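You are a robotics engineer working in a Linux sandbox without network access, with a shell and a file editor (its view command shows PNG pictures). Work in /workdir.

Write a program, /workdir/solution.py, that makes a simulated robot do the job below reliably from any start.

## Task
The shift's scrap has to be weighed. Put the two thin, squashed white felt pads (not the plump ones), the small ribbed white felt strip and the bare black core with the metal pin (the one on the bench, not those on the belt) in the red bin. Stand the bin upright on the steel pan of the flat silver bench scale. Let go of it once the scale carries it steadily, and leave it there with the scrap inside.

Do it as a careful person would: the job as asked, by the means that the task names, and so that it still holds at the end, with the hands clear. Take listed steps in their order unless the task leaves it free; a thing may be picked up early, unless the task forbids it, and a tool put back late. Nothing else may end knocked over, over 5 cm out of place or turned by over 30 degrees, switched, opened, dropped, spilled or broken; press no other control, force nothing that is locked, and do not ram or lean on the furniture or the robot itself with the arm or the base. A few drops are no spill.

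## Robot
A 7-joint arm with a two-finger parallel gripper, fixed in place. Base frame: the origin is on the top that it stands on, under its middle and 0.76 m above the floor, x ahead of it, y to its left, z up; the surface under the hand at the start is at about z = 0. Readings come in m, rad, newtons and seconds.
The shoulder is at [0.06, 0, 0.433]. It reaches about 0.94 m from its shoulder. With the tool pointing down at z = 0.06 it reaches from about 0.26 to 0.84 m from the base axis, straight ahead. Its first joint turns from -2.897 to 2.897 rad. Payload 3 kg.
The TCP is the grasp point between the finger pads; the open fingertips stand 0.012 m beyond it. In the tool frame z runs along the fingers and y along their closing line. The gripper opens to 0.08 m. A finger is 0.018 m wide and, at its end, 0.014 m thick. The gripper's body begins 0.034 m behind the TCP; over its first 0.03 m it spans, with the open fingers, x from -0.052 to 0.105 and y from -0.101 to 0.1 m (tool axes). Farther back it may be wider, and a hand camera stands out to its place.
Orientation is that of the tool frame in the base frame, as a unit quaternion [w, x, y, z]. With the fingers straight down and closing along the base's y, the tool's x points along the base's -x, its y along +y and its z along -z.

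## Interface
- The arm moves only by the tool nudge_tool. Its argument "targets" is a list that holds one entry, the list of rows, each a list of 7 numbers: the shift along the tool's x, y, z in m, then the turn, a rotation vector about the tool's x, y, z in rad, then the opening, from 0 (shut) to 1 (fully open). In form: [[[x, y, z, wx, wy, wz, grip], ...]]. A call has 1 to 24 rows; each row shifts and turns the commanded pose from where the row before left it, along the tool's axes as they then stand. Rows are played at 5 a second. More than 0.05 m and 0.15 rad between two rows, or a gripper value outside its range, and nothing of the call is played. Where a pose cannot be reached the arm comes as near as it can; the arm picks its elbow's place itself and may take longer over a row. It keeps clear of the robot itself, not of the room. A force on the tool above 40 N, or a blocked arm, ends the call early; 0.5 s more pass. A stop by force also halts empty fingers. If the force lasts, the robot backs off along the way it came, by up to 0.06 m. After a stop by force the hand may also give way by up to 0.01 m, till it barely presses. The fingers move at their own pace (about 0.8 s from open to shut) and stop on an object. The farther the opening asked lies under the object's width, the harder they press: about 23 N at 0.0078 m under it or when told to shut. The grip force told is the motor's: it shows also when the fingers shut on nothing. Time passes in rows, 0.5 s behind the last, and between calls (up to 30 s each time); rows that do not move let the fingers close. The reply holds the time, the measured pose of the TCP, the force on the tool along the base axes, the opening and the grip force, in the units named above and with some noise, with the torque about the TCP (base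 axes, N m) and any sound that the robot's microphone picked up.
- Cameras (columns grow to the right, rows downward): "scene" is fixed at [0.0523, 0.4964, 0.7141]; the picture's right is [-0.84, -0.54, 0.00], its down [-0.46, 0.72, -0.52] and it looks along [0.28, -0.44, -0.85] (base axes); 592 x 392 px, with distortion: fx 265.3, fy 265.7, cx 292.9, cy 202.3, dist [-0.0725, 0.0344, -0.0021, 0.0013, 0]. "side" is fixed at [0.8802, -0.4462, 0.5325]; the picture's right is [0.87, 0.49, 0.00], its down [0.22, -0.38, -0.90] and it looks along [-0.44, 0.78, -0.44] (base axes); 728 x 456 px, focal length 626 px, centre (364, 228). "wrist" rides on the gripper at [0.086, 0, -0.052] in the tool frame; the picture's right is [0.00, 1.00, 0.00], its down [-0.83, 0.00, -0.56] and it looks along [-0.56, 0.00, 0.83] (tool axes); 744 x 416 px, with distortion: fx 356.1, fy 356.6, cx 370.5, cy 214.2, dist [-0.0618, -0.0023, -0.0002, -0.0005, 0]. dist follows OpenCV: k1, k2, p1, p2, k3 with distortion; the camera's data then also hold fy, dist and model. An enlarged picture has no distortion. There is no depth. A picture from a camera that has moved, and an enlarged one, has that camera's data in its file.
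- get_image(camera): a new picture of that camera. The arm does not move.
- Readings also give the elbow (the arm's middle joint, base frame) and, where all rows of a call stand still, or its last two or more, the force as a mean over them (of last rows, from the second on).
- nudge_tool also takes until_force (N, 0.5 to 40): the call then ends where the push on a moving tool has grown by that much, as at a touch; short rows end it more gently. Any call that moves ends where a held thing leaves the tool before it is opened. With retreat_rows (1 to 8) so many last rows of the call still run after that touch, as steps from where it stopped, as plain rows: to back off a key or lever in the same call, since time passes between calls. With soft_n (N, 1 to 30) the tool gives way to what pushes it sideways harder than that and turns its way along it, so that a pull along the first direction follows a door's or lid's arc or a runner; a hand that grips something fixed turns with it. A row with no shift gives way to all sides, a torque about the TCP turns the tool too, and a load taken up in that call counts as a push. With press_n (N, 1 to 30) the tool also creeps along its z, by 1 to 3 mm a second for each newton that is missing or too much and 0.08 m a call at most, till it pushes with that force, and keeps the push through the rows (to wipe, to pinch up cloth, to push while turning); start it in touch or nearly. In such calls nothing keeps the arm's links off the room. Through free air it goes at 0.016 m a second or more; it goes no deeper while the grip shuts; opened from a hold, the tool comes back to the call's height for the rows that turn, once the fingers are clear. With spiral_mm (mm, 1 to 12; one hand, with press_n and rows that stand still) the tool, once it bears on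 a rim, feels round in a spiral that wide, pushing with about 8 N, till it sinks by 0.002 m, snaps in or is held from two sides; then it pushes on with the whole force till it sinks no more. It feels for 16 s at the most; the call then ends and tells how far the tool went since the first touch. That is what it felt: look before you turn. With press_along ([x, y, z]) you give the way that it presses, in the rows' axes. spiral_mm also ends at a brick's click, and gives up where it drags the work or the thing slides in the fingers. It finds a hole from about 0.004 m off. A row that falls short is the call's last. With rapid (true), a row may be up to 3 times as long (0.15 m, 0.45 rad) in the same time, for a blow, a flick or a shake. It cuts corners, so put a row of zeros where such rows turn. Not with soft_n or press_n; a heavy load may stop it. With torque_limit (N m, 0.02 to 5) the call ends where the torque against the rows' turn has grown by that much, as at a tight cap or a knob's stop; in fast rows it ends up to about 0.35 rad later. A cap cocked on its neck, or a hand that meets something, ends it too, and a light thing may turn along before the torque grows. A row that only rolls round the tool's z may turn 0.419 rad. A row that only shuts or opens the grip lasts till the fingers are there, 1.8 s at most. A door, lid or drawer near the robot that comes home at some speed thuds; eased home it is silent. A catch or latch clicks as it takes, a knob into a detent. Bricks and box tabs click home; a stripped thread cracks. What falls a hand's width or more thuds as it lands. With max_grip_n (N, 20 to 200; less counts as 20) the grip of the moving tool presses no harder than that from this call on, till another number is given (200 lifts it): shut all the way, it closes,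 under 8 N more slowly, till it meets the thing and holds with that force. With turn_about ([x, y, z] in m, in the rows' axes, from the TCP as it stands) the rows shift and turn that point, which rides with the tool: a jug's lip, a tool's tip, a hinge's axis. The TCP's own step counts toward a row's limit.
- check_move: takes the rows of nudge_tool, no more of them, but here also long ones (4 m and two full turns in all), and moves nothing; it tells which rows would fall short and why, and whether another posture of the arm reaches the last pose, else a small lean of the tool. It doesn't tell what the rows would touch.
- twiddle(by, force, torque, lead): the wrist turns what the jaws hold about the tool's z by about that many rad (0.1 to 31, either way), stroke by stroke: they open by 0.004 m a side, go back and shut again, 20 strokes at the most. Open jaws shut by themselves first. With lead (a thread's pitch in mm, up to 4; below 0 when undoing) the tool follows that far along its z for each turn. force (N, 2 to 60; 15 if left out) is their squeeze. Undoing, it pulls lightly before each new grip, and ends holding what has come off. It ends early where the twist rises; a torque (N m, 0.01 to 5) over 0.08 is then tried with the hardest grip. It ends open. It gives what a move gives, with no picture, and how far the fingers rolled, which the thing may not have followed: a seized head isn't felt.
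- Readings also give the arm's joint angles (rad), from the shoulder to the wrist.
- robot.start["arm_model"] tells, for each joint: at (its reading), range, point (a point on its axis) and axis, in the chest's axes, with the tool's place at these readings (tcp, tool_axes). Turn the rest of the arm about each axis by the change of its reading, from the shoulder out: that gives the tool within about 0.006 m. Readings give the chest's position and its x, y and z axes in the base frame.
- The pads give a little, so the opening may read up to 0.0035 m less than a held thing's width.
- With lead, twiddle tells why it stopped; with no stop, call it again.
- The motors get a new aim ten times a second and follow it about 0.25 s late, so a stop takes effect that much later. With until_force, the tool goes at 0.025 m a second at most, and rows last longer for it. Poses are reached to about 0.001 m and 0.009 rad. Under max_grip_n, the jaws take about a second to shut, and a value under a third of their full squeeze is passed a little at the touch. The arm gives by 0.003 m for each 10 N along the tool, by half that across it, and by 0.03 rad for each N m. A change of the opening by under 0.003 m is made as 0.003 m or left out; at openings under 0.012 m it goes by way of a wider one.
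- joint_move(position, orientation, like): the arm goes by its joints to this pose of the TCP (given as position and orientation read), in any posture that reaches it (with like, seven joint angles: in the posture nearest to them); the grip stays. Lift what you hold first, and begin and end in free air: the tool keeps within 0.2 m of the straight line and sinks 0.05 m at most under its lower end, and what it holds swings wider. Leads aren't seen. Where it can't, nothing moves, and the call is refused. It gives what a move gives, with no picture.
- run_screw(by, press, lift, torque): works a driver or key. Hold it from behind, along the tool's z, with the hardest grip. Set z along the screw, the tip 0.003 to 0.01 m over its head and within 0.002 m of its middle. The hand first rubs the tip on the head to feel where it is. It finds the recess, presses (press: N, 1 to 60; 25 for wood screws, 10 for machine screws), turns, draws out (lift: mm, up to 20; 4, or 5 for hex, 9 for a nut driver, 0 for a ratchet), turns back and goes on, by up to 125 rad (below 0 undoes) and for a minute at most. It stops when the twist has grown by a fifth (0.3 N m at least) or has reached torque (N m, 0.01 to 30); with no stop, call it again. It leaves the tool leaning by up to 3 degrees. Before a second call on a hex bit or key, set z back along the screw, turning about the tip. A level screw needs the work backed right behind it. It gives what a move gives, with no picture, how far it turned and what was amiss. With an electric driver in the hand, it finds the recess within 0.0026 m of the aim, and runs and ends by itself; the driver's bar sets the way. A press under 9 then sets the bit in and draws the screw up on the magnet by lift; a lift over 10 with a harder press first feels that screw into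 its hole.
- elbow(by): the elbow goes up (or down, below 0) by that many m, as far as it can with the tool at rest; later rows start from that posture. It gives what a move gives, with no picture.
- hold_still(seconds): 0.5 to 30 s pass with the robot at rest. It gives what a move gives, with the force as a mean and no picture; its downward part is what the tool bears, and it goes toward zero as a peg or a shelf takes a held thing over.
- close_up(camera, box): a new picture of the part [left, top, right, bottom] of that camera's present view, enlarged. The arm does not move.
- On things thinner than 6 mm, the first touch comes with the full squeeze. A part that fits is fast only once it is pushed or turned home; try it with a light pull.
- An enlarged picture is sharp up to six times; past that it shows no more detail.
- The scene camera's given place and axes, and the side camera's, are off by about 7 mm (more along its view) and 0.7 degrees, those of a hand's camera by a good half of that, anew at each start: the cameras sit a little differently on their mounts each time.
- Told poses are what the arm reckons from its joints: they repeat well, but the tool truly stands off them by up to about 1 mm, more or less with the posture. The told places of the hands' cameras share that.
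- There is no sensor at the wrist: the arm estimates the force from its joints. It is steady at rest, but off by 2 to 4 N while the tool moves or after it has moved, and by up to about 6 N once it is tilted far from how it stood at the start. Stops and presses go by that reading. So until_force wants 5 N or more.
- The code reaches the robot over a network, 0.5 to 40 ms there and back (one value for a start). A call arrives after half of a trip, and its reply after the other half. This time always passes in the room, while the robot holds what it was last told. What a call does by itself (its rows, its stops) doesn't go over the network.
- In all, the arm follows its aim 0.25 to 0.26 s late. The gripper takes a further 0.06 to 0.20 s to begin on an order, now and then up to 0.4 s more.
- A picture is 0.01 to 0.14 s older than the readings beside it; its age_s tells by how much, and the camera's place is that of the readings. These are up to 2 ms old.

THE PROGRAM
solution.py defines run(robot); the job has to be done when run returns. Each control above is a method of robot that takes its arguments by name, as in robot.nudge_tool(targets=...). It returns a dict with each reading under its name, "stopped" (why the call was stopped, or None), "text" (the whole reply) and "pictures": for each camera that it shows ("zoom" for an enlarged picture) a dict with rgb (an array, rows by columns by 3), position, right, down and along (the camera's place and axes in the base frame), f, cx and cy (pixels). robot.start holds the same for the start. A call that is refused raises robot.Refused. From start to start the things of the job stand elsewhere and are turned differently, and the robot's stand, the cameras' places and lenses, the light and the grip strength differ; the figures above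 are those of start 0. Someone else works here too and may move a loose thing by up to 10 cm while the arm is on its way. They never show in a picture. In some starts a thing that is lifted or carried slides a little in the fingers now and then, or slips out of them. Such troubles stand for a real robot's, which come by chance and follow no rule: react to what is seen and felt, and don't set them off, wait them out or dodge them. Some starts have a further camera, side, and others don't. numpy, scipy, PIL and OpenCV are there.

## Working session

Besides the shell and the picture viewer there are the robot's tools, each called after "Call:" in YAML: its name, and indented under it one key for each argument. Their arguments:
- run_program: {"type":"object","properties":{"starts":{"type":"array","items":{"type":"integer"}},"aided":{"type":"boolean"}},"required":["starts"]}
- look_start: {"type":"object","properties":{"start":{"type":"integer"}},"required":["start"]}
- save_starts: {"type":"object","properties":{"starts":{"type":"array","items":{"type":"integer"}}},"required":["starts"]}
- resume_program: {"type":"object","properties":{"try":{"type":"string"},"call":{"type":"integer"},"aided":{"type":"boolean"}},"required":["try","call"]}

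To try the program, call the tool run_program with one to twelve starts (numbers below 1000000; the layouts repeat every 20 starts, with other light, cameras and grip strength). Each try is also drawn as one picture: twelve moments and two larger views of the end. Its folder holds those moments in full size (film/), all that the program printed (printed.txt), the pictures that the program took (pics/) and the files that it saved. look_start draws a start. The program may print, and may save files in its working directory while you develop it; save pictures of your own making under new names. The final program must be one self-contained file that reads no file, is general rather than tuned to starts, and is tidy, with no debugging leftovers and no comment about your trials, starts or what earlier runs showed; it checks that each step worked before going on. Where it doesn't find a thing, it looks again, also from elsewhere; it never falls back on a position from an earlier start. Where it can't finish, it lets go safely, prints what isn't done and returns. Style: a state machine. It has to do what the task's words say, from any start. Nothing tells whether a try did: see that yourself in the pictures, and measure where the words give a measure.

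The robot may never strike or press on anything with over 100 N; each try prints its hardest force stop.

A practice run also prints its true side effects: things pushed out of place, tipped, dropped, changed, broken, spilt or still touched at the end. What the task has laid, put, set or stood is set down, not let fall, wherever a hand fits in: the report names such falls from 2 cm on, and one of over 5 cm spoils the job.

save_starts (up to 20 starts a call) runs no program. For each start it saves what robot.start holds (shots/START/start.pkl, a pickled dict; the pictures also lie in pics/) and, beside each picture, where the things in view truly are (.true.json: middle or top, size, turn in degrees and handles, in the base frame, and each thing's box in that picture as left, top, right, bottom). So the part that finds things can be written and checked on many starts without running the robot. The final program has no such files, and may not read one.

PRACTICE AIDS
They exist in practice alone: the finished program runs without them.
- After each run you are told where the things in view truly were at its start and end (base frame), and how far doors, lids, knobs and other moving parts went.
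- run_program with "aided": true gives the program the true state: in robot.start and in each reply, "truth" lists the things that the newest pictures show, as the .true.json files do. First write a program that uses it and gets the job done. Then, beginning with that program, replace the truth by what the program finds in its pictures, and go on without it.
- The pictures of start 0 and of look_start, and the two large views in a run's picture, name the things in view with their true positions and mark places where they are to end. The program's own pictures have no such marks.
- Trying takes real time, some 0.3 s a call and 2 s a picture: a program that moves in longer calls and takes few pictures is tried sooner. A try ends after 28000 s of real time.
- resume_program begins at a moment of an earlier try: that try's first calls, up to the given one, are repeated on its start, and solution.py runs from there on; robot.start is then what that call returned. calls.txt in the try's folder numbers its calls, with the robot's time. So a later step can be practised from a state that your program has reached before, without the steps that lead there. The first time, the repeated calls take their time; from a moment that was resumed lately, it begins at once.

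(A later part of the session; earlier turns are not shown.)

```bash
cd /workdir && cat dev/p5_terrain.py dev/p6_plan.py
```

```text
# ---------------------------------------------------------------- the bench

class Terrain:
    """How high things may stand on the bench, cell by cell.

    Wherever a picture shows green bench or floor, the whole line of sight is free.
    """

    CELL, RANGE = 0.008, 1.1
    LEVELS = (0.0, 0.012, 0.025, 0.045, 0.07, 0.1, 0.13, 0.17, 0.22, 0.28)
    UNSEEN, TALL = 0.15, 2.0
    # The robot's own stand: its plate, and the columns (x, y, radius) that rise from it.
    PLATE_PLACE, PLATE_SIZE = np.array([-0.022, 0.048, 0.0, 0.0]), np.array([0.335, 0.345, 0.1])
    COLUMNS = ((0.06, 0.0, 0.08), (-0.155, 0.175, 0.04))

    def __init__(self):
        ticks = np.arange(-self.RANGE, self.RANGE, self.CELL)
        self.xy = np.stack(np.meshgrid(ticks, ticks, indexing="ij"), axis=-1)
        self.carved = np.where(self.round_about(np.array(self.COLUMNS[0]), 0.52), self.LEVELS[-1], self.TALL)
        self.seen, self.behind_bin, self.stood_on = np.zeros((3, *self.carved.shape), bool)
        self.stood_on[self.cells([0.0, 0.0])] = True

    def cells(self, points):
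        index = np.round((np.asarray(points)[..., :2] + self.RANGE) / self.CELL).astype(int)
        return tuple(np.moveaxis(np.clip(index, 0, len(self.xy) - 1), -1, 0))

    def footprint(self, place, size, margin=0.0):
        return (np.abs(local(self.xy, place)) < size[:2] / 2 + margin).all(axis=-1)

    def round_about(self, xy, radius):
        return np.linalg.norm(self.xy - xy[:2], axis=-1) < radius

    def add(self, view):
        green, red = shrunk(view.green, 1), grown(view.red, 4) & view.shown
        low_things = red.copy()
        for tray in contours_of(view.teal, 300):
            low_things |= filled(view.shape, cv2.convexHull(tray)[:, 0]) & view.shown
        ground = np.dstack([self.xy, np.zeros(self.carved.shape)])
        self.seen |= view.sample(view.shown & ~red, ground)
        self.behind_bin |= view.sample(red, ground)
        for level in self.LEVELS:
            unsure = self.carved > level
            free = view.sample(green | low_things if level > BIN_HEIGHT else green, ground[unsure] + [0, 0, level])
            self.carved[unsure] = np.where(free, level, self.carved[unsure])

    def clear(self, place, size, margin):
        """Takes the ground under and round a known thing for plain bench."""
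        self.carved[self.footprint(place, size, margin)] = 0
        self.stood_on |= self.footprint(place, size, -0.004)

    def heights(self, things=()):
        """The height of each cell, with the robot's stand and these (place, size) on it."""
        heights = np.where(self.seen, self.carved, np.minimum(self.carved, self.UNSEEN * ~self.behind_bin))
        beside_plate = self.footprint(self.PLATE_PLACE, self.PLATE_SIZE, 0.08)
        heights[beside_plate] = np.minimum(heights[beside_plate], self.PLATE_SIZE[2])
        for place, size in [(self.PLATE_PLACE, self.PLATE_SIZE), *things]:
            inside = self.footprint(place, size)
            heights[inside] = np.maximum(heights[inside], place[3] + size[2])
        for *xy, radius in self.COLUMNS:
            heights[self.round_about(xy, radius)] = self.TALL
        return heights.astype(np.float32)

    def open_ground(self, point):
        """The ground that hangs together with this point, with the small things on it; the rail ends it."""
        _, labels = cv2.connectedComponents(opened(self.heights() == 0, 2).astype(np.uint8), connectivity=4)
        return shrunk(grown(labels == labels[self.cells(point)], 5), 5)

    def sure_bench(self):
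        """The ground between the things that stand on the bench: the floor is just as green."""
        corners = np.argwhere(self.stood_on)[:, ::-1].astype(np.int32)
        return filled(self.carved.shape, cv2.convexHull(corners)[:, 0])


class Scene:
    """What has been seen so far: the bin, the scale, the scrap and the room round them."""

    def __init__(self):
        self.terrain = Terrain()
        self.bin = self.scale = None
        self.sighted = []
        self.pieces = []

    def put_bin(self, place):
        self.bin = place
        self.terrain.clear(place, BIN_SIZE, 0.015)

    def put_scale(self, place):
        self.scale = place
        self.terrain.clear(place, SCALE_SIZE, 0.015)

    def things(self, but=None):
        """(place, size) of each known thing, but for the one that stands at the given place."""
        things = [(self.bin, BIN_SIZE), (self.scale, SCALE_SIZE)] + [(p.place, p.size) for p in self.pieces]
        return [(place, size) for place, size in things
                if place is not None and (but is None or np.linalg.norm(place[:2] - but[:2]) > 0.015)]

    def note(self, view):
        """Takes in a picture; returns the small things that it shows on the bench."""
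        self.terrain.add(view)
        bare = shrunk(view.green, 3)
        self.sighted = [s for s in self.sighted if not view.sample(bare, np.r_[s.xy, 0.006])]
        new = sightings(view, [placed(SCALE[0], self.scale)])
        self.sighted += new
        return new

    def forget(self, xy):
        self.sighted = [s for s in self.sighted if np.linalg.norm(s.xy - xy[:2]) > SAME_PIECE]
        self.pieces = [p for p in self.pieces if np.linalg.norm(p.place[:2] - xy[:2]) > SAME_PIECE]

    def sort_out(self):
        """Lists the things on the bench that may be scrap, the likeliest first."""
        ground, level = self.terrain.open_ground(self.scale), self.terrain.heights() == 0
        groups = []
        for sighting in sorted(self.sighted, key=lambda s: (not s.whole, s.distance)):
            group = next((g for g in groups if np.linalg.norm(g[0].xy - sighting.xy) < SAME_PIECE), None)
            if group is None:
                groups.append([sighting])
            elif sighting.whole and sighting.is_core == group[0].is_core:
                group.append(sighting)
        ranked = []
        for group in groups:
            if ground[self.terrain.cells(group[0].xy)] and np.linalg.norm(group[0].xy) < 1.05:
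                piece = measure(*group[:3])
                clutter = 1 - level[self.terrain.round_about(piece.place, 0.09)].mean()
                heap = sum(np.linalg.norm(other[0].xy - group[0].xy) < 0.09 for other in groups) - 1
                ranked.append((piece.misfit + 1.5 / len(group) + 4 * clutter + 0.7 * heap, piece))
        self.pieces = [piece for doubt, piece in sorted(ranked, key=lambda entry: entry[0]) if doubt < 5]
        self.ranked = ranked
        for piece in self.pieces:
            if piece.misfit < 1.2 and len(piece.seen) > 1:
                self.terrain.clear(piece.place, piece.size, 0.02)

# ---------------------------------------------------------------- planning

OPEN_FINGERS = np.vstack(finger_solids(FULL_OPENING))
WRIST = wire_frame([(-0.05, 0.05, -0.05, 0.05, -0.15), (-0.05, 0.05, -0.05, 0.05, -0.28)], spacing=0.03)
HAND = np.vstack([HAND_BODY[::2], WRIST])
RELEASE_OPENING, WALL_OPENING = 0.044, 0.04
WALL_GRIP_HEIGHT, STAND_OFF = 0.068, 0.08
BIN_SHELL = wire_frame([(-0.077, 0.077, -0.102, 0.102, 0.0), (-0.077, 0.077, -0.102, 0.102, 0.001)], spacing=0.012)


def every(*choices):
    """All combinations of the choices, as one array for each."""
    return np.array(list(itertools.product(*choices)), float).T


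def backed_off(poses, distance):
    """Poses drawn back along the fingers."""
    return poses - distance * np.concatenate([tool_axes(poses)[..., 2], np.zeros_like(poses[..., 3:])], axis=-1)


class Planner:
    """Finds poses and ways that the arm reaches and that keep clear of what stands on the bench.

    A move is an array of poses: the first is where the arm travels to, the others follow from there.
    """

    def __init__(self, kin, scene, now, but=None):
        self.kin, self.scene, self.terrain, self.now = kin, scene, scene.terrain, now
        self.heights = self.terrain.heights(scene.things(but))
        self.tight, self.wide = (cv2.dilate(self.heights, disc(radius)) for radius in (1, 2))

    def headroom(self, points, poses, heights):
        """How high the lowest of these points of the tool is over the ground below it."""
        spots = in_base(points, poses)
        return (spots[..., 2] - heights[self.terrain.cells(spots)]).min(axis=-1)

    def best(self, moves, costs, test=None, wanted=8):
        """The cheapest moves that are in reach and pass the test, each with its cost."""
        costs = costs + 0.05 * np.abs(self.kin.twist(moves[:, 0]) - self.kin.twist(self.now))
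        order, found = np.argsort(costs), []
        for batch in np.array_split(order, len(order) // 250 + 1):
            if len(found) >= wanted and costs[batch[0]] > found[0][0]:
                break
            if test is not None and len(batch):
                batch = batch[test(moves[batch])]
            for step in range(moves.shape[1]):
                if len(batch):
                    joints, reached = self.kin.inverse(moves[batch, -1 - step])
                    costs[batch] += 0.3 * self.kin.strain(joints) / moves.shape[1]
                    batch = batch[reached]
            found = sorted(found + [(costs[index], index) for index in batch])
        return [(cost, moves[index]) for cost, index in found[:wanted]]

    def looks(self, point, distance, slant, seen_from):
        """Poses that show a point in the middle of the picture, at about that slant and from a new side."""
        yaw, pitch, scale = every(np.radians(np.arange(0, 360, 20)), np.radians([-15, 0, 15, 30, 45]), [1, 1.3])
        poses = np.column_stack([np.zeros((len(yaw), 3)), yaw, pitch, np.zeros(len(yaw))])
        sight = tool_axes(poses) @ CAMERA_TURN[:, 2]
        poses[:, :3] = point - (distance * scale)[:, None] * sight - tool_axes(poses) @ CAMERA_PLACE
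        costs = (scale - 1) + 0.8 * (np.arccos(-sight[:, 2]) - slant) ** 2
        for position in seen_from:
            before = (point - position) / np.linalg.norm(point - position)
            costs += np.exp(-np.sum((sight - before) ** 2, axis=1) / 0.15)
        between = point - np.linspace(0.25, 1, 20)[:, None, None] * distance * sight
        costs += 2 * (between[..., 2] < self.heights[self.terrain.cells(between)]).any(axis=0)
        whole = np.vstack([HAND, OPEN_FINGERS])
        return self.best(poses[:, None], costs, lambda moves: self.headroom(whole, moves[:, 0], self.wide) > 0.03)

    def grasps(self, piece):
        """Moves (stand-off, grasp) that take a piece by its sides."""
        felt = piece.kind == "felt"
        side, skew, pitch, along, across = every(
            range(4) if felt else (1, 3), np.radians([0, -12, 12, -24, 24] if felt else [0, -10, 10]),
            np.radians([0, -10, 10, -20, 20, 30, 38]), (0, -0.006, 0.006, 0.011, 0.015),
            (0, -0.01, 0.01, -0.017, 0.017, -0.021, 0.021))
        yaw = piece.place[2] + side * np.pi / 2 + skew
        width = piece.size[1 - side.astype(int) % 2]
        xy = piece.place[:2] + along[:, None] * heading(yaw) + across[:, None] * heading(yaw + np.pi / 2)
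        height = piece.place[3] + 0.003 + 0.012 * np.cos(pitch) + 0.009 * np.abs(np.sin(pitch))
        poses = np.column_stack([xy, height, yaw, pitch, np.zeros(len(yaw))])
        costs = 1.2 * np.abs(pitch) + 1.5 * np.abs(skew) + 4e3 * along ** 2 + 30 * np.abs(across) + 10 * width

        def clear(moves):
            steps = np.linspace(moves[:, 0], moves[:, 1], 3).reshape(-1, 6)
            fingers, hand = self.headroom(OPEN_FINGERS, steps, self.tight), self.headroom(HAND, steps, self.wide)
            return ((fingers > 0.001) & (hand > 0.008)).reshape(3, -1).all(axis=0)

        return self.best(np.stack([backed_off(poses, STAND_OFF), poses], axis=1), costs, clear)

    def releases(self, piece, lying=()):
        """Moves (hover, release) that bring a held piece close over the bin's floor.

        The hand is wider than the bin, so it dips in aslant as far as the walls allow.
        """
        place = self.scene.bin
        yaws = np.arange(0, 360, 5)
        deep = every(yaws[np.abs(wrap(yaws, 180)) < 36], (5, 10, 15), (-24, -22, -20, -18, -16, 16, 18, 20, 22, 24))
        angles = np.radians(np.hstack([deep, every(yaws[::3], (-10, 0, 10, 20, 30, 40), (-10, 0, 10))]).T)
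        fingers = np.vstack([*finger_solids(RELEASE_OPENING), piece.held])
        turned = in_base(np.vstack([HAND_BODY, fingers]), np.column_stack([np.zeros_like(angles), angles]))
        body_low, finger_low = turned[:, :-len(fingers), 2].min(axis=1), turned[:, -len(fingers):, 2].min(axis=1)
        resting = BIN_FLOOR + piece.size[2] / 2 - turned[:, -len(piece.held):, 2][:, :8].mean(axis=1)
        poses, costs = [], []
        for fall in (0.015, 0.0175, 0.024, 0.032, 0.04):
            height = resting + fall
            sunk = (turned[..., 2] + height[:, None] < BIN_HEIGHT + 0.003)[..., None]
            low, high = np.where(sunk, turned[..., :2], 1).min(axis=1), np.where(sunk, turned[..., :2], -1).max(axis=1)
            slack = (BIN_INSIDE - (high - low)) / 2
            fits = (slack.min(axis=1) > 0.004) & (height + finger_low > 0.007) & (height + body_low > 0.026)
            cost = 20 * fall + 1.2 * (fall > 0.02) + 70 * (0.012 - slack.min(axis=1)).clip(0)
            cost += 0.5 * np.sum(angles[:, 1:] ** 2, axis=1)
            for side in every((-1, 0, 1), (-1, 0, 1)).T:
                spare = (slack - 0.012).clip(0)
                chosen = fits & (spare[:, side != 0] > 0.008).all(axis=1)
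                spot = placed(np.column_stack([side * spare - (low + high) / 2, height])[chosen], place)
                poses.append(np.column_stack([spot, angles[chosen] + [place[2], 0, 0]]))
                costs.append(cost[chosen] + 0.02 * np.abs(side).sum())
        poses, costs = np.vstack(poses), np.concatenate(costs)
        for xy in lying:
            costs += 0.5 * np.exp(-np.sum((poses[:, :2] - xy) ** 2, axis=1) / 0.035 ** 2)
        hover = poses.copy()
        hover[:, 2] = place[3] + BIN_HEIGHT + 0.07
        outside = Planner(self.kin, self.scene, self.now, but=place)
        return self.best(np.stack([hover, poses], axis=1), costs,
                         lambda moves: outside.headroom(HAND, moves[:, 1], outside.wide) > 0.01)

    def bin_moves(self, goals):
        """Moves (stand-off, grip, set down) that take the bin by a wall and stand it at one of the goals."""
        place = self.scene.bin
        wall, side, pitch, along, goal = every(range(4), (-1, 1), np.radians([0, -10, 10, 20, 28]), (0, -0.015, 0.015),
                                               range(len(goals)))
        normal, goals = wall * np.pi / 2, np.array(goals)[goal.astype(int)]
        spot = (BIN_INSIDE[wall.astype(int) % 2, None] / 2 + 0.003) * heading(normal)
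        spot += along[:, None] * heading(normal + np.pi / 2)

        def poses_at(places):
            turned = spot[:, :1] * heading(places[..., 2]) + spot[:, 1:] * heading(places[..., 2] + np.pi / 2)
            return np.column_stack([places[..., :2] + turned, np.full(len(spot), WALL_GRIP_HEIGHT) + places[..., 3],
                                    places[..., 2] + normal + side * np.pi / 2, pitch, np.zeros(len(spot))])

        grips, ends = poses_at(place), poses_at(goals)
        costs = 0.8 * (wall % 2) + 1.5 * np.abs(pitch) + 30 * np.abs(along) + goals[:, 4]
        costs += 0.15 * np.abs(self.kin.twist(ends) - self.kin.twist(grips))
        fingers = np.vstack(finger_solids(WALL_OPENING))

        def clear(moves):
            steps = moves.reshape(-1, 6)
            free = (self.headroom(fingers, steps, self.tight) > 0.005) & (self.headroom(HAND, steps, self.wide) > 0.01)
            return free.reshape(-1, 3).all(axis=1)

        return self.best(np.stack([backed_off(grips, STAND_OFF), grips, ends], axis=1), costs, clear)

    def free_spots(self):
        """Places on the open bench, in easy reach, to which the bin could be shifted; each with a cost."""
        place, sure = self.scene.bin, self.terrain.sure_bench()
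        bearing, distance, turn = every(np.arange(-2, 1.7, 0.06), np.arange(0.4, 0.66, 0.04), (0, -0.5, 0.5))
        spots = np.column_stack([self.kin.at(bearing, distance), place[2] + turn, np.zeros(len(turn))])
        floor = block([-0.07, -0.095, 0], [0.07, 0.095, 0])
        crowded = cv2.dilate(self.heights, disc(4)) > 0
        for piece in self.scene.pieces:
            crowded |= self.terrain.round_about(piece.place, 0.09)
        costs = np.linalg.norm(spots[:, :2] - place[:2], axis=1) + 4 * (distance - 0.55).clip(0) + 0.1 * np.abs(turn)
        free = [np.r_[spot, cost] for spot, cost in zip(spots, costs) if sure[self.terrain.cells(placed(floor, spot))].all()
                and not crowded[self.terrain.footprint(spot, BIN_SIZE)].any()]
        return sorted(free, key=lambda spot: spot[4])[:6]

    def ways(self, end, points, gap, loaded=False):
        """Ways from here to the pose that keep these points of the tool over all things, the best first.

        With a load they keep over the open bench where they can.
        """
        start, share = self.now, np.linspace(0, 1, 18)[:, None]
        across = turn_matrix(np.pi / 2) @ (end - start)[:2] / max(np.linalg.norm((end - start)[:2]), 0.1)
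        twists = self.kin.twist(np.array([start, end]))
        risky = ~self.terrain.sure_bench() | (cv2.dilate(self.heights, disc(3)) > 0.013)
        options = []
        for bow, timing in itertools.product((0, -0.05, 0.05, -0.1, 0.1, -0.2, 0.2, -0.3, 0.3), (1, 2.5, 0.5)):
            way = start + share * (end - start)
            way[:, :2] += bow * np.sin(np.pi * share) * across
            bearing, distance = self.kin.polar(way)
            way[:, 3] = bearing - (twists[0] + share[:, 0] ** timing * (twists[1] - twists[0]))
            needed = way[:, 2] + (gap - self.headroom(points, way, self.wide)).clip(0)
            run = np.r_[0, np.cumsum(np.linalg.norm(np.diff(way[:, :2], axis=0), axis=1) + 0.1 * np.abs(np.diff(way[:, 3])))]
            apart = (np.abs(run[:, None] - run) - 1.01 * np.diff(run).max()).clip(0)
            lifted = (needed - 0.8 * apart).max(axis=1)
            cost = run[-1] + 4 * np.mean(lifted - way[:, 2]) + 0.02 * (timing != 1)
            cost += 10 * (min(0.33, distance[0], distance[-1]) - distance.min()).clip(0)
            cost += 2 * loaded * run[-1] * risky[self.terrain.cells(way)].mean()
            way[:, 2] = lifted
            if lifted.max() < 0.6:
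                options.append((cost, np.vstack([way, end])))
        for _, way in sorted(options, key=lambda option: option[0])[:10]:
            if self.kin.inverse(way[1:])[1].all():
                yield way
```

```bash
cd /workdir && cat dev/p7_job.py dev/p8_debug.py; cat lg.sh
```

```text
# ---------------------------------------------------------------- the job

class State(Enum):
    SURVEY = auto()
    CHOOSE = auto()
    INSPECT = auto()
    PICK = auto()
    STOW = auto()
    SEARCH = auto()
    FIND_BIN = auto()
    CHECK_CONTENTS = auto()
    FIND_SCALE = auto()
    GRIP_BIN = auto()
    CARRY_BIN = auto()
    SET_BIN_DOWN = auto()
    VERIFY = auto()
    GIVE_UP = auto()
    END = auto()


PAD_IN_HAND = Scrap("felt", np.zeros(4), PAD_SIZE, 0.0).taken_at(np.array([0, 0, 0.015, 0, 0, 0]))
WANTED = {"felt": 3, "core": 1}
MOST_VISITS = 24
TOUCH = 8.0
# Rounds of survey poses: (bearing from the bin in degrees, distance from the base, pitch in degrees).
SURVEY_ROUNDS = [
    [(b, 0.4, -8) for b in (-50, -17, 17, 50)] + [(b, 0.34, 22) for b in (50, 17, -17, -50)],
    [(b, 0.36, 10) for b in (-85, -33, 0, 33, 85)],
    [(b, 0.36, 10) for b in (-200, -160, -120, 120, 160, 200)]]
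SURVEY_HEIGHT, BEARING_RANGE = 0.44, (-2.1, 1.75)


class Job:
    """The state machine: each state is the method of that name and returns the next state."""

    def __init__(self, robot):
        self.robot = robot
        self.arm, self.kin, self.scene = Arm(robot), Kinematics(robot.start), Scene()
        self.mount = None
        self.survey_views, self.survey_round = [], 0
        self.missing = dict(WANTED)
        self.rejected, self.lying = [], []
        self.piece = self.lost_at = None
        self.bin_grip = self.bin_goal = None
        self.weighing = False
        self.shifts = 0

    def run(self):
        state, visits = State.SURVEY, dict.fromkeys(State, 0)
        while state is not State.END:
            visits[state] += 1
            if visits[state] > MOST_VISITS:
                state = State.GIVE_UP
            debug(self, state)
            state = getattr(self, state.name.lower())()

    # -- seeing and moving

    @property
    def load(self):
        """The points of the piece in the fingers, in the tool's axes; None with no piece there."""
        return None if self.piece is None else self.piece.held

    def planner(self, but=None):
        return Planner(self.kin, self.scene, self.arm.pose, but)

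    def picture(self):
        """What the wrist camera shows now."""
        solids = finger_solids(self.arm.opening)
        if self.load is not None:
            solids.append(self.load)
        picture = self.robot.get_image(camera="wrist")["pictures"]["wrist"]
        return View(picture, self.mount if self.mount is not None else np.zeros(6),
                    [in_base(solid, self.arm.measured) for solid in solids])

    def travel(self, planner, moves, load=None, gap=0.04):
        """Goes to the beginning of the first of these moves that the robot can make; returns it, or None."""
        points = np.vstack([HAND, *finger_solids(self.arm.opening)] + ([] if load is None else [load]))
        if load is None:
            self.arm.raise_elbow()
        for _, move in moves:
            for way in itertools.islice(planner.ways(move[0], points, gap, load is not None), 2):
                if self.arm.can_follow(np.vstack([way, move[1:2]])):
                    return move if self.arm.follow(way) else None
                debug(self, "cannot follow")
        return None

    def looks_at(self, point, distance, count, slant=0.0, seen_from=()):
        """Pictures of a point, each from another side, taken as they are asked for."""
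        seen_from = list(seen_from)
        for _ in range(count):
            planner = self.planner()
            self.travel(planner, planner.looks(point, distance, slant, seen_from), self.load)
            view = self.picture()
            seen_from.append(view.position)
            yield view

    def step_in(self, moves):
        """Makes the first of these moves that begins about here, feeling for a touch on the way in."""
        for _, move in moves:
            off = move[0] - self.arm.pose
            if np.linalg.norm(off[:3]) < 0.04 and np.abs(wrap(off[3:])).max() < 0.35 and self.arm.can_follow(move[:2]):
                if self.arm.follow(line(self.arm.pose, move[0])):
                    self.arm.follow(line(move[0], move[1]), until_force=TOUCH)
                return move
        return None

    def off_aim(self, pose):
        return np.linalg.norm(self.arm.measured[:3] - pose[:3])

    def holds_piece(self):
        return self.load is not None and self.arm.squeeze > 2

    # -- finding things

    def bin_bearing(self):
        """In which direction the bin stands, by what is known so far."""
        if self.scene.bin is not None:
            return self.kin.polar(self.scene.bin)[0]
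        for view in map(View, self.robot.start["pictures"].values()):
            patch = red_patch(view)
            if patch is not None:
                return self.kin.polar(view.ground(patch, 0.05).mean(axis=0))[0]
        return self.kin.polar(self.arm.pose)[0]

    def survey(self):
        """Looks over the bench from high up, wider and wider while something is missing."""
        if self.survey_round >= 2 * len(SURVEY_ROUNDS):
            return State.GIVE_UP
        centre, views = self.bin_bearing(), []
        for offset, distance, pitch in SURVEY_ROUNDS[self.survey_round % len(SURVEY_ROUNDS)]:
            bearing = np.clip(centre + np.radians(offset), *BEARING_RANGE)
            pose = np.r_[self.kin.at(bearing, distance), SURVEY_HEIGHT, bearing, np.radians(pitch), 0]
            if views:
                self.arm.follow(self.kin.arc(self.arm.pose, pose), pace=0.045)
            elif self.mount is not None or not self.arm.swing(pose, self.kin.inverse(pose)[0][0]):
                self.travel(self.planner(), [(0, pose[None])])
            views.append(self.picture())
        self.survey_round += 1
        if self.mount is None:
            views = self.survey_views = self.survey_views + views
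        bin_place, scale_place = find_bin(views), find_scale(views)
        if self.mount is None:
            if bin_place is None or scale_place is None:
                return State.SURVEY
            self.mount = fit_mount(views, [(BIN, bin_place, bin_outlines(views)),
                                           (SCALE, scale_place, scale_outlines(views, scale_place))])
            bin_place = fit_solids(BIN, bin_outlines(views), [bin_place]).place
            scale_place = fit_solids(SCALE, scale_outlines(views, scale_place), [scale_place]).place
        if bin_place is not None:
            self.scene.put_bin(bin_place)
        if scale_place is not None:
            self.scene.put_scale(scale_place)
        for view in views:
            self.scene.note(view)
        return State.CHOOSE

    def candidates(self):
        """The pieces on the bench that are still wanted, the likeliest first."""
        for place in self.rejected:
            if sum(np.linalg.norm(other[:2] - place[:2]) < SAME_PIECE for other in self.rejected) > 1:
                self.scene.forget(place)
        self.scene.sort_out()
        return [piece for kind, count in self.missing.items()
                for piece in [p for p in self.scene.pieces if p.kind == kind][:count]]

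    def choose(self):
        if not any(self.missing.values()):
            return State.CHECK_CONTENTS
        pieces = self.candidates()
        if not pieces:
            return State.SURVEY
        self.piece = pieces[0]
        releases = self.planner().releases(PAD_IN_HAND)
        if self.shifts < 2 and (not releases or releases[0][0] > 1.6):
            return self.shift_bin()
        return State.INSPECT

    def shift_bin(self):
        self.shifts += 1
        self.weighing = False
        return State.GRIP_BIN

    def sight_piece(self, view):
        """Measures the chosen piece in a new picture, also where it has moved a little; None if it isn't shown."""
        others = [p for p in self.scene.pieces if np.linalg.norm(p.place[:2] - self.piece.place[:2]) > SAME_PIECE]
        ground = self.scene.terrain.open_ground(self.scene.scale)
        seen = [s for s in self.scene.note(view) if s.whole and ground[self.scene.terrain.cells(s.xy)]
                and all(np.linalg.norm(s.xy - p.place[:2]) > SAME_PIECE for p in others)]
        if not seen:
            return None
        nearest = min(seen, key=lambda s: np.linalg.norm(s.xy - self.piece.place[:2]))
        moved = np.linalg.norm(nearest.xy - self.piece.seen[0].xy)
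        if moved > 0.13:
            return None
        before = [s for s in self.piece.seen[:2] if moved < 0.01 and s.is_core == nearest.is_core]
        return measure(nearest, *before)

    def inspect(self):
        """Looks at the chosen piece from near by."""
        last_look = [in_base(CAMERA_PLACE[None], move[0])[0]
                     for _, move in self.planner(but=self.piece.place).grasps(self.piece)[:1]]
        for view in self.looks_at(np.r_[self.piece.place[:2], 0.006], 0.22, 3, 1.0, last_look):
            piece = self.sight_piece(view)
            if piece is not None:
                self.piece = piece
                debug(self, "inspected", piece)
                return State.PICK
        self.scene.forget(self.piece.place)
        return State.CHOOSE

    def pick(self):
        planner = self.planner(but=self.piece.place)
        moves = planner.grasps(self.piece)
        debug(self, "grasps", moves[:1])
        if self.travel(planner, moves) is None:
            return State.CHOOSE
        view = self.picture()
        piece = self.sight_piece(view)
        debug(self, "piece", piece)
        if piece is None and view.sample(view.green, np.r_[self.piece.place[:2], 0.006]):
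            self.lost_at = self.piece.place
            return State.SEARCH
        self.piece = piece or self.piece
        if self.piece.misfit > 1.5 or self.piece.plump or not self.missing[self.piece.kind]:
            self.rejected.append(self.piece.place)
            return State.CHOOSE
        move = self.step_in(self.planner(but=self.piece.place).grasps(self.piece))
        if move is None:
            return State.PICK
        if self.off_aim(move[1]) < 0.004:
            across = abs(np.cos(move[1, 3] - self.piece.place[2])) < 0.7
            closed = self.arm.close_on(self.piece.size[0 if across else 1])
            debug(self, "closed", self.arm.opening, self.arm.grip, self.arm.squeeze, self.arm.readings["ft_force"], self.arm.readings["stopped"])
            if closed:
                self.piece = self.piece.taken_at(move[1])
                self.scene.forget(self.piece.place)
                return State.STOW
            self.arm.set_grip(FULL_OPENING)
        self.arm.follow(line(self.arm.pose, move[0]))
        self.lost_at = self.piece.place
        return State.SEARCH

    def drop_noticed(self):
        self.lost_at, self.piece = self.arm.measured, None
        self.arm.follow(line(self.arm.pose, raised(self.arm.pose, max(self.arm.pose[2], 0.15))))
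        self.arm.set_grip(FULL_OPENING)
        return State.SEARCH

    def stow(self):
        """Carries the piece to the bin and lets it go close over the bin's floor."""
        planner = self.planner()
        arrived = self.travel(planner, planner.releases(self.piece, self.lying), self.load, gap=0.03) is not None
        if not self.holds_piece():
            return self.drop_noticed()
        place = confirm(BIN, bin_outlines([self.picture()]), self.scene.bin, 0.03) if arrived else None
        debug(self, "bin", place)
        if place is None:
            return State.FIND_BIN
        self.scene.put_bin(place)
        moves = self.planner().releases(self.piece, self.lying)
        move = self.step_in(moves)
        debug(self, "release", moves[:1], self.arm.measured, self.arm.squeeze, self.arm.readings["stopped"])
        if move is None:
            return State.STOW
        view = self.picture()
        round_fingers = np.column_stack([move[1, :2] + 0.025 * heading(np.arange(12) * np.pi / 6), np.full(12, 0.01)])
        inside = self.off_aim(move[1]) < 0.012 and view.sample(view.green, round_fingers).mean() < 0.15
        if not self.holds_piece():
            return self.drop_noticed()
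        if inside:
            self.arm.set_grip(RELEASE_OPENING)
            self.missing[self.piece.kind] -= 1
            self.lying.append(move[1, :2])
            self.piece = None
        self.arm.follow(line(self.arm.pose, move[0]))
        if not inside:
            return State.FIND_BIN
        self.arm.set_grip(FULL_OPENING)
        return State.CHOOSE

    def search(self):
        """Looks round the place where a piece was lost from sight or from the fingers."""
        for view in self.looks_at(np.r_[self.lost_at[:2], 0.006], 0.36, 3):
            self.scene.note(view)
            if len(self.candidates()) >= sum(self.missing.values()):
                return State.CHOOSE
        return State.CHECK_CONTENTS

    def locate_bin(self, height=0.0):
        """Finds the bin anew near its last place; returns the picture that shows it, or None."""
        for view in self.looks_at(np.r_[self.scene.bin[:2], 0.05], 0.4, 3):
            place = find_bin([view], height)
            if place is not None:
                self.scene.put_bin(place)
                return view
        return None

    def find_bin(self):
        view = self.locate_bin()
        if self.load is not None:
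            return State.STOW if view is not None else State.GIVE_UP
        if view is None:
            return State.SURVEY
        self.scene.note(view)
        return State.CHOOSE

    def check_contents(self):
        view = self.locate_bin()
        if view is None:
            return State.SURVEY
        self.scene.note(view)
        if any(self.missing.values()):
            return State.CHOOSE
        return State.FIND_SCALE

    def find_scale(self):
        for view in self.looks_at(np.r_[self.scene.scale[:2], SCALE_HEIGHT], 0.4, 4):
            place = find_scale([view])
            if place is not None:
                self.scene.put_scale(place)
                self.scene.note(view)
                self.weighing = True
                return State.GRIP_BIN
        return State.SURVEY

    # -- moving the bin

    def bin_goals(self):
        """Places (x, y, yaw, height, cost) for the bin: crosswise on the pan, clear of the button; or on the bench."""
        if not self.weighing:
            return self.planner(but=self.scene.bin).free_spots()
        x, y, height = placed(PAN_MIDDLE, self.scene.scale)
        return [np.r_[x, y, self.scene.scale[2] + turn, height, 0] for turn in (-np.pi / 2, np.pi / 2)]

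    def grip_bin(self):
        goals = self.bin_goals()
        if not goals:
            return State.CHOOSE
        planner = self.planner(but=self.scene.bin)
        moves = planner.bin_moves(goals)
        debug(self, "bin moves", moves[:1])
        if self.travel(self.planner(), moves) is None:
            return State.FIND_BIN
        place = confirm(BIN, bin_outlines([self.picture()]), self.scene.bin, 0.03)
        debug(self, "bin", place)
        if place is None:
            return State.FIND_BIN
        self.scene.put_bin(place)
        self.arm.set_grip(WALL_OPENING)
        move = self.step_in(self.planner(but=place).bin_moves(goals))
        if move is not None and self.off_aim(move[1]) < 0.004:
            self.arm.set_grip(0.0)
            debug(self, "closed", self.arm.opening)
            if self.holds_bin():
                self.bin_grip, self.bin_goal = move[1], move[2]
                return State.CARRY_BIN
            self.arm.set_grip(WALL_OPENING)
        if move is not None:
            self.arm.follow(line(self.arm.pose, move[0]))
        self.arm.set_grip(FULL_OPENING)
        return State.FIND_BIN

    def holds_bin(self):
        return 0.0015 < self.arm.opening < 0.012

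    def carried_bin(self, pose):
        """The bin's place with the hand that holds it at this pose."""
        turn = pose[3] - self.bin_grip[3]
        xy = pose[:2] + turn_matrix(turn) @ (self.scene.bin[:2] - self.bin_grip[:2])
        return np.r_[xy, self.scene.bin[2] + turn, pose[2] - WALL_GRIP_HEIGHT]

    def let_go_of_bin(self):
        place = self.carried_bin(self.arm.measured)
        self.arm.set_grip(WALL_OPENING)
        self.arm.follow(line(self.arm.pose, backed_off(self.arm.pose, STAND_OFF)))
        self.arm.set_grip(FULL_OPENING)
        self.scene.bin, self.bin_grip = place, None

    def carry_bin(self):
        shell = in_tool(placed(BIN_SHELL, self.scene.bin), self.bin_grip)
        beyond = self.carried_bin(self.bin_goal)[:2] - self.bin_goal[:2]
        hover = shifted(self.bin_goal, np.r_[0.55 * beyond * self.weighing, 0.02])
        move = self.travel(self.planner(but=self.scene.bin), [(0, np.array([hover, self.bin_goal]))], shell, gap=0.018)
        if not self.holds_bin():
            self.let_go_of_bin()
            return State.FIND_BIN
        if move is None:
            return State.GIVE_UP
        if self.weighing:
            old = self.scene.scale
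            place = confirm(SCALE, scale_outlines([self.picture()], old), old, 0.03)
            debug(self, "scale", old, place)
            if place is None:
                self.weighing, self.bin_goal = False, self.bin_grip
                return State.CARRY_BIN
            self.scene.scale = place
            self.bin_goal = shifted(self.bin_goal, placed(PAN_MIDDLE, place) - placed(PAN_MIDDLE, old))
            self.arm.follow(line(hover, raised(self.bin_goal, hover[2])))
        return State.SET_BIN_DOWN

    def set_bin_down(self):
        self.arm.follow(line(self.arm.pose, shifted(self.bin_goal, [0, 0, -0.012])), pace=0.004, until_force=5.0)
        for _ in range(2):
            self.arm.wait(1.0)
            debug(self, "down", self.arm.measured - self.bin_goal, self.arm.readings["ft_force"])
        self.let_go_of_bin()
        return State.VERIFY if self.weighing else State.FIND_BIN

    def verify(self):
        view = self.locate_bin(SCALE_HEIGHT)
        debug(self, "final", view and local(self.scene.bin, self.scene.scale))
        return State.END

    def give_up(self):
        print("Not done")
        return State.END


def run(robot):
    Job(robot).run()


def debug(job, *items):
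    def short(x):
        if isinstance(x, State): return x.name
        if isinstance(x, Scrap): return f"{x.kind} {short(x.place[:3])} size {short(x.size*1000)} misfit {x.misfit:.2f} n{len(x.seen)}"
        if isinstance(x, np.ndarray): return np.array2string(x, precision=3, suppress_small=True, max_line_width=200).replace("\n", "")
        if isinstance(x, (list, tuple)): return "(" + " ".join(map(short, x)) + ")"
        if isinstance(x, float): return f"{x:.4f}"
        return str(x)
    r = job.arm.readings
    line_ = f"{r['time']:6.1f} " + " ".join(map(short, items))
    if isinstance(items[0], State): line_ += f"   at {short(job.arm.pose)} q {short(job.arm.joints)} open {r['opening']:.4f} {r.get('stopped') or ''}"
    with open("log.txt", "a") as f: f.write(line_ + "\n")
# usage: lg.sh rundir from to
sed -n "${2:-1},${3:-999}p" /workdir/runs/$1/log.txt | sed -E 's/   at \[[^]]*\] q \[[^]]*\] open [0-9.]*//; s/ +/ /g; s/0\.([0-9])/.\1/g' | cut -c1-${4:-170}
```

```bash
cd /workdir && ls runs | tail -20; sed -E 's/ q \[[^]]*\]//; s/ +/ /g' runs/009_start58/log.txt | sed -n '1,75p' | cut -c1-190
```

```text
002_start0
003_start0
004_start21
004_start26
004_start27
004_start32
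004_start38
004_start39
005_start22
005_start28
005_start31
005_start33
006_start40
007_start52
008_start52
009_start46
009_start58
009_start60
 0.0 SURVEY at [-0.068 -0.416 0.339 -0.006 -0. 0.004] open 0.0801 
 17.9 CHOOSE at [-0.063 -0.317 0.44 -1.939 0.384 0. ] open 0.0801 
 17.9 INSPECT at [-0.063 -0.317 0.44 -1.939 0.384 0. ] open 0.0801 
 27.5 inspected felt [ 0.6 -0.561 2.375] size [22.786 28.526 11.026] misfit 0.36 n3
 27.5 PICK at [ 0.636 -0.5 0.122 -2.094 -0.262 0. ] open 0.0801 
 27.5 grasps ((0.5677 [[ 0.59 -0.551 0.095 5.516 -0.175 0. ] [ 0.6 -0.561 0.016 5.516 -0.175 0. ]]))
 31.5 piece felt [ 0.6 -0.56 2.362] size [23.154 29.562 10.696] misfit 0.33 n3
 39.2 closed 0.0205 0.0186 7.8000 (-1.5000 2.9000 0.2000) None
 39.2 STOW at [ 0.6 -0.56 0.016 -0.78 -0.175 0. ] open 0.0205 
 43.5 bin [ 0.2 -0.261 2.336 0. ]
 50.1 release ((0.6230 [[ 0.233 -0.231 0.155 5.128 0.175 -0.349] [ 0.233 -0.231 0.036 5.128 0.175 -0.349]])) [ 0.233 -0.232 0.035 -1.15 0.173 -0.35 ] 7.6000 None
 53.7 CHOOSE at [ 0.233 -0.231 0.155 -1.155 0.175 -0.349] open 0.0801 
 53.7 INSPECT at [ 0.233 -0.231 0.155 -1.155 0.175 -0.349] open 0.0801 
 59.6 inspected felt [ 0.356 -0.69 1.52 ] size [27.282 28.282 16.339] misfit 0.77 n3
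 59.6 PICK at [ 0.347 -0.623 0.122 -1.396 -0.262 0. ] open 0.0801 
 59.6 grasps ((0.2934 [[ 0.356 -0.69 0.095 4.662 0. 0. ] [ 0.356 -0.69 0.015 4.662 0. 0. ]]))
 61.6 piece felt [ 0.357 -0.691 1.528] size [30.172 28.924 14.137] misfit 0.34 n3
 69.3 closed 0.0200 0.0179 8.5000 (-0.6000 1.4000 -2.5000) None
 69.3 STOW at [ 0.357 -0.691 0.015 -1.613 0. 0. ] open 0.0200 
 73.4 bin [ 0.201 -0.26 2.335 0. ]
 80.0 release ((0.8116 [[ 0.175 -0.293 0.155 5.913 0.175 0.314] [ 0.175 -0.293 0.035 5.913 0.175 0.314]])) [ 0.175 -0.293 0.034 -0.366 0.18 0.316] 8.6000 None
 83.8 CHOOSE at [ 0.175 -0.293 0.155 -0.37 0.175 0.314] open 0.0801 
 83.8 INSPECT at [ 0.175 -0.293 0.155 -0.37 0.175 0.314] open 0.0801 
 88.8 inspected core [ 0.472 -0.573 5.663] size [28. 42. 19.] misfit 0.70 n1
 88.8 PICK at [ 0.411 -0.521 0.122 -0.698 -0.262 0. ] open 0.0801 
 88.8 grasps ((0.3562 [[ 0.472 -0.573 0.095 10.376 0. 0. ] [ 0.472 -0.573 0.015 10.376 0. 0. ]]))
 92.9 piece core [ 0.467 -0.564 5.46 ] size [28. 42. 19.] misfit 0.30 n2
 99.8 closed 0.0251 0.0210 23.1000 (-1.4000 0.8000 -1.3000) None
 99.8 STOW at [ 0.467 -0.564 0.015 -2.394 0. 0. ] open 0.0251 
 103.7 bin [ 0.199 -0.261 2.336 0. ]
 110.3 release ((1.1252 [[ 0.233 -0.232 0.155 5.128 0.175 -0.349] [ 0.233 -0.232 0.036 5.128 0.175 -0.349]])) [ 0.232 -0.231 0.035 -1.152 0.175 -0.349] 23.2000 None
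 114.1 CHOOSE at [ 0.233 -0.232 0.155 -1.155 0.175 -0.349] open 0.0801 
 114.1 SURVEY at [ 0.233 -0.232 0.155 -1.155 0.175 -0.349] open 0.0801 
 127.0 CHOOSE at [0.391 0.141 0.44 0.402 0.175 0. ] open 0.0801 
 127.0 INSPECT at [0.391 0.141 0.44 0.402 0.175 0. ] open 0.0801 
 143.7 inspected felt [-0.228 -0.181 2.517] size [29.906 29.571 25.025] misfit 1.86 n3
 143.7 PICK at [-0.2 -0.206 0.136 -3.84 0. 0. ] open 0.0801 
 143.7 grasps ()
 143.7 CHOOSE at [-0.2 -0.206 0.136 -3.84 0. 0. ] open 0.0801 
 143.7 SURVEY at [-0.2 -0.206 0.136 -3.84 0. 0. ] open 0.0801 
 160.7 CHOOSE at [-0.004 0.354 0.44 1.75 0.175 0. ] open 0.0801 
 160.7 INSPECT at [-0.004 0.354 0.44 1.75 0.175 0. ] open 0.0801 
 165.2 cannot follow
 165.2 cannot follow
 165.2 cannot follow
 165.2 cannot follow
 165.2 cannot follow
 165.2 cannot follow
 165.2 cannot follow
 165.2 cannot follow
 165.2 cannot follow
 165.2 cannot follow
 165.2 cannot follow
 165.2 cannot follow
 165.2 cannot follow
 165.2 cannot follow
 165.2 cannot follow
 165.2 cannot follow
 165.2 cannot follow
 165.2 cannot follow
 165.2 cannot follow
 165.2 cannot follow
 165.2 cannot follow
 165.2 cannot follow
 165.2 cannot follow
 165.2 cannot follow
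 165.2 cannot follow
 165.2 cannot follow
 165.2 cannot follow
 165.2 cannot follow
 165.2 cannot follow
 165.2 cannot follow
 165.2 cannot follow
 165.2 cannot follow
 165.2 cannot follow
```

```bash
cd /workdir && sed -E 's/ q \[[^]]*\]//; s/ +/ /g' runs/009_start58/log.txt | uniq | sed -n '44,125p' | cut -c1-170
```

```text
 165.2 CHOOSE at [-0.004 0.354 0.44 1.75 0.175 0. ] open 0.0801 
 165.2 INSPECT at [-0.004 0.354 0.44 1.75 0.175 0. ] open 0.0801 
 165.2 cannot follow
 165.2 CHOOSE at [-0.004 0.354 0.44 1.75 0.175 0. ] open 0.0801 
 165.2 INSPECT at [-0.004 0.354 0.44 1.75 0.175 0. ] open 0.0801 
 165.2 cannot follow
 165.2 CHOOSE at [-0.004 0.354 0.44 1.75 0.175 0. ] open 0.0801 
 165.2 INSPECT at [-0.004 0.354 0.44 1.75 0.175 0. ] open 0.0801 
 165.2 cannot follow
 165.2 CHOOSE at [-0.004 0.354 0.44 1.75 0.175 0. ] open 0.0801 
 165.2 INSPECT at [-0.004 0.354 0.44 1.75 0.175 0. ] open 0.0801 
 165.2 cannot follow
 165.2 CHOOSE at [-0.004 0.354 0.44 1.75 0.175 0. ] open 0.0801 
 165.2 SURVEY at [-0.004 0.354 0.44 1.75 0.175 0. ] open 0.0801 
 198.6 CHOOSE at [-0.067 -0.316 0.44 -1.952 0.384 0. ] open 0.0801 
 198.6 INSPECT at [-0.067 -0.316 0.44 -1.952 0.384 0. ] open 0.0801 
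 205.3 inspected felt [-0.193 -0.151 3.436] size [ 1.222 64.806 162.416] misfit 19.62 n1
 205.3 PICK at [-0.224 -0.179 0.141 -2.094 0.262 0. ] open 0.0801 
 205.3 grasps ()
 207.0 CHOOSE at [-0.224 -0.179 0.141 -2.094 0.262 0. ] open 0.0801 
 207.0 INSPECT at [-0.224 -0.179 0.141 -2.094 0.262 0. ] open 0.0801 
 211.7 inspected felt [-0.369 -0.055 1.995] size [31.825 28.882 18.318] misfit 0.95 n3
 211.7 PICK at [-0.332 -0.044 0.136 -2.793 0. 0. ] open 0.0801 
 211.7 grasps ((2.1254 [[-0.399 -0.013 0.087 1.995 0.524 0. ] [-0.383 -0.049 0.018 1.995 0.524 0. ]]))
 216.8 piece felt [-0.369 -0.055 1.995] size [32.301 30.864 16.088] misfit 0.68 n3
 225.6 closed 0.0178 0.0159 10.0000 (-0.3000 1.7000 -0.1000) None
 225.6 STOW at [-0.382 -0.052 0.017 1.994 0.52 0.004] open 0.0178 
 233.8 bin [ 0.2 -0.262 2.335 0. ]
 240.1 release ((0.7527 [[ 0.159 -0.264 0.155 5.04 0.175 0.314] [ 0.159 -0.264 0.041 5.04 0.175 0.314]])) [ 0.159 -0.264 0.041 -1.24 0.174 0.312] 9.8000 None
 243.9 CHOOSE at [ 0.159 -0.264 0.155 5.04 0.175 0.314] open 0.0796 
 243.9 CHECK_CONTENTS at [ 0.159 -0.264 0.155 5.04 0.175 0.314] open 0.0796 
 246.5 FIND_SCALE at [ 0.21 -0.278 0.361 5.236 0.524 0. ] open 0.0796 
 249.4 GRIP_BIN at [ 0.181 -0.619 0.329 4.887 0.524 0. ] open 0.0796 
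 249.4 bin moves ((0.2796 [[ 0.252 -0.313 0.148 7.046 0. 0. ] [ 0.252 -0.313 0.068 7.046 0. 0. ] [ 0.111 -0.667 0.086 5.498 0. 0. ]]))
 255.2 bin [ 0.2 -0.262 2.334 0. ]
 262.1 closed 0.0040
 262.1 CARRY_BIN at [ 0.25 -0.314 0.068 7.047 0. 0. ] open 0.0040 
 265.9 scale [ 0.175 -0.603 2.356 0. ] None
 265.9 CARRY_BIN at [ 0.139 -0.639 0.106 5.498 0. 0. ] open 0.0037 
 269.5 SET_BIN_DOWN at [ 0.25 -0.314 0.088 7.047 0. 0. ] open 0.0037 
 273.2 down [ 0. -0.001 0. -6.286 0.003 0.001] (1.5000 -0.2000 -2.9000)
 274.7 down [ 0. -0.001 0. -6.286 0.003 0.001] (1.6000 -0.2000 -2.8000)
 278.4 FIND_BIN at [ 0.25 -0.314 0.148 0.761 0.003 0.001] open 0.0799 
 281.6 CHOOSE at [ 0.22 -0.262 0.361 0. 0.524 0. ] open 0.0799 
 281.6 CHECK_CONTENTS at [ 0.22 -0.262 0.361 0. 0.524 0. ] open 0.0799 
 283.6 FIND_SCALE at [ 0.219 -0.26 0.361 0. 0.524 0. ] open 0.0799 
 286.6 GRIP_BIN at [ 0.193 -0.609 0.329 -0.349 0.524 0. ] open 0.0799 
 286.6 bin moves ((0.2314 [[ 0.251 -0.312 0.148 7.05 0. 0. ] [ 0.251 -0.312 0.068 7.05 0. 0. ] [ 0.111 -0.667 0.086 5.499 0. 0. ]]))
 290.1 bin [ 0.199 -0.26 2.337 0. ]
 296.9 closed 0.0040
 296.9 CARRY_BIN at [ 0.249 -0.313 0.068 0.766 0. 0. ] open 0.0040 
 300.9 scale [ 0.175 -0.603 2.358 0. ] None
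 300.9 CARRY_BIN at [ 0.139 -0.638 0.106 -0.784 0. 0. ] open 0.0037 
 304.5 SET_BIN_DOWN at [ 0.249 -0.313 0.088 0.766 0. 0. ] open 0.0037 
 306.7 down [-0.001 -0. 0.021 -6.28 -0.004 -0. ] (-0.9000 1.5000 -1.8000)
 308.2 down [-0.001 -0. 0.021 -6.28 -0.005 -0.002] (-2.0000 -0.5000 -2.5000)
 312.0 FIND_BIN at [ 0.249 -0.313 0.169 0.76 -0.005 -0.002] open 0.0796 
 315.8 CHOOSE at [ 0.217 -0.261 0.361 0. 0.524 0. ] open 0.0796 
 315.8 CHECK_CONTENTS at [ 0.217 -0.261 0.361 0. 0.524 0. ] open 0.0796 
 318.0 FIND_SCALE at [ 0.222 -0.254 0.361 0. 0.524 0. ] open 0.0796 
 338.5 GRIP_BIN at [ 0.281 -0.513 0.297 -2.443 0. 0. ] open 0.0796 
 338.5 bin moves ((0.3447 [[ 0.254 -0.305 0.148 3.916 0. 0. ] [ 0.254 -0.305 0.068 3.916 0. 0. ] [ 0.16 -0.739 0.086 5.515 0. 0. ]]))
 342.3 bin [ 0.2 -0.255 2.339 0. ]
 349.2 closed 0.0040
 349.2 CARRY_BIN at [ 0.251 -0.307 0.068 -2.374 0. 0. ] open 0.0040 
 353.4 GIVE_UP at [ 0.136 -0.771 0.112 -0.764 0.001 0.009] open 0.0033 
```

```bash
cd /workdir && ls runs/009_start58 runs/009_start58/film; ls runs/009_start58/pics | grep png | wc -l; cat runs/009_start58/printed.txt | head; cat dev/replay.py dev/vis_test.py dev/scrap_test.py dev/data.py | head -120
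```

```text
runs/009_start58:
calls.txt
film
film.png
log.txt
pics
printed.txt
solution.py

runs/009_start58/film:
00_0s.png
01_18s.png
02_44s.png
03_62s.png
04_86s.png
05_104s.png
06_134s.png
07_165s.png
08_207s.png
09_243s.png
10_304s.png
11_353s.png
80
Not done
import sys; sys.path.insert(0,'dev')
from plan_test import *
def calibrated(d,n=8):
    views=[wview(p) for p in wrist(d)[1:n+1]]
    b=find_bin(views); s=find_scale(views)
    return fit_mount(views,[(BIN,b,bin_outlines(views)),(SCALE,s,scale_outlines(views,s))])
def view_of(d,k,m,opening=0.08): return wview(load_pic(f'{d}/pics/{k:03d}_wrist.png'),m,opening)
import sys,time; sys.path.insert(0,'dev'); from data import *
for p in ('p0_head','p1_kin','p2b_hand','p3_view','p4_things'): exec(open(f'dev/{p}.py').read())
CAM=np.array([[0,1,0],[-0.8272,0,-0.5619],[-0.5619,0,0.8272]])
def pose_of(p):
    A=np.array([p['right'],p['down'],p['along']]); R=A.T@CAM
    return pose_from(p['position']-R@CAMERA_PLACE,Rotation.from_matrix(R).as_matrix())
def wview(p,mount=np.zeros(6),opening=0.08): return View(p,mount,[in_base(f,pose_of(p)) for f in finger_solids(opening)])
if __name__=='__main__':
  print((np.array([[0.00312,-0.0505,0.01337],[0.00312,0.05075,0.01337]])-CAMERA_PLACE)@CAM.T)
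  ref={n:m for n,F,m in pickle.load(open('dev/calib.pkl','rb'))}
  for n,d in runs('00[45]_*'):
    t=time.time(); T=truth(n); views=[wview(p) for p in wrist(d)[1:]]
    b=find_bin(views); s=find_scale(views)
    if b is None or s is None: print(n,b,s); continue
    m=fit_mount(views,[(BIN,b,bin_outlines(views)),(SCALE,s,scale_outlines(views,s))])
    b2=fit_solids(BIN,bin_outlines(views),[b]).place; s2=fit_solids(SCALE,scale_outlines(views,s),[s]).place
    e=lambda a,t,p: np.r_[(a[:2]-t[:2])*1000,np.degrees(wrap(a[2]-t[2],p))].round(1)
    print(n,'bin',e(b,T['bin'],np.pi),e(b2,T['bin'],np.pi),'scale',e(s2,T['scale'],2*np.pi),'dm',((m-ref[n][:6])*1000).round(1),fingertip_pixels(views) is not None,round(time.time()-t,1))
    pickle.dump((m,b2,s2),open(d+'/fit.pkl','wb'))
import sys; sys.path.insert(0,'dev')
from vis_test import *
exec(open('dev/p5_terrain.py').read())
def scene_of(d):
    m,b,s=pickle.load(open(d+'/fit.pkl','rb'))
    sc=Scene(); sc.put_bin(b); sc.put_scale(s)
    for p in wrist(d)[1:]: sc.note(wview(p,m))
    sc.sort_out(); return sc
if __name__=='__main__':
  for n,d in runs(sys.argv[1]):
    T=truth(n); t=time.time(); sc=scene_of(d)
    tr=[(k,np.array(t['centre'][:2]),t) for k in ('crushed pad','ribbed felt strip','core with a torn wire') for t in T[k]]
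    out=[]
    for doubt,p in sorted(sc.ranked,key=lambda e:e[0]):
        k,c,_=min(tr,key=lambda e:np.linalg.norm(e[1]-p.place[:2])); e=np.linalg.norm(c-p.place[:2])
        out.append(f"{p.kind}:{doubt:.1f}:"+(k[:3] if e<0.03 else 'FALSE'+str(local(p.place,sc.scale).round(2))))
    print(n,round(time.time()-t,1),' '.join(out))
import glob,json,pickle,cv2,numpy as np,re
def load_pic(png):
    c=json.load(open(png[:-4]+'.json'))
    for k in ('position','right','down','along','dist'):
        if k in c: c[k]=np.array(c[k],float)
    c['rgb']=cv2.imread(png)[:,:,::-1].copy(); c['file']=png
    return c
def truth(start):
    T={}
    for f in glob.glob(f'/workdir/shots/{start%20}/pics/*.true.json'):
        for t in json.load(open(f))['things']:
            T[(t['name'],tuple(np.round(t.get('centre',t.get('top')),2)))]=t
    out={}
    for (n,_),t in T.items(): out.setdefault(n,[]).append(t)
    pan=out['bench scale pan'][0]; y=np.radians(pan['yaw'])
    out['scale']=np.r_[np.array(pan['top'][:2])-0.018*np.array([-np.sin(y),np.cos(y)]),y]
    b=out['reject bin'][0]; out['bin']=np.r_[b['centre'][:2],np.radians(b['yaw'])]
    return out
def runs(pattern):
    for d in sorted(glob.glob(f'/workdir/runs/{pattern}')):
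        yield int(re.search(r'start(\d+)',d).group(1)),d
def wrist(d): return [load_pic(p) for p in sorted(glob.glob(d+'/pics/*_wrist.png'))]
def start_of(n): return pickle.load(open(f'/workdir/shots/{n%20}/start.pkl','rb'))
```

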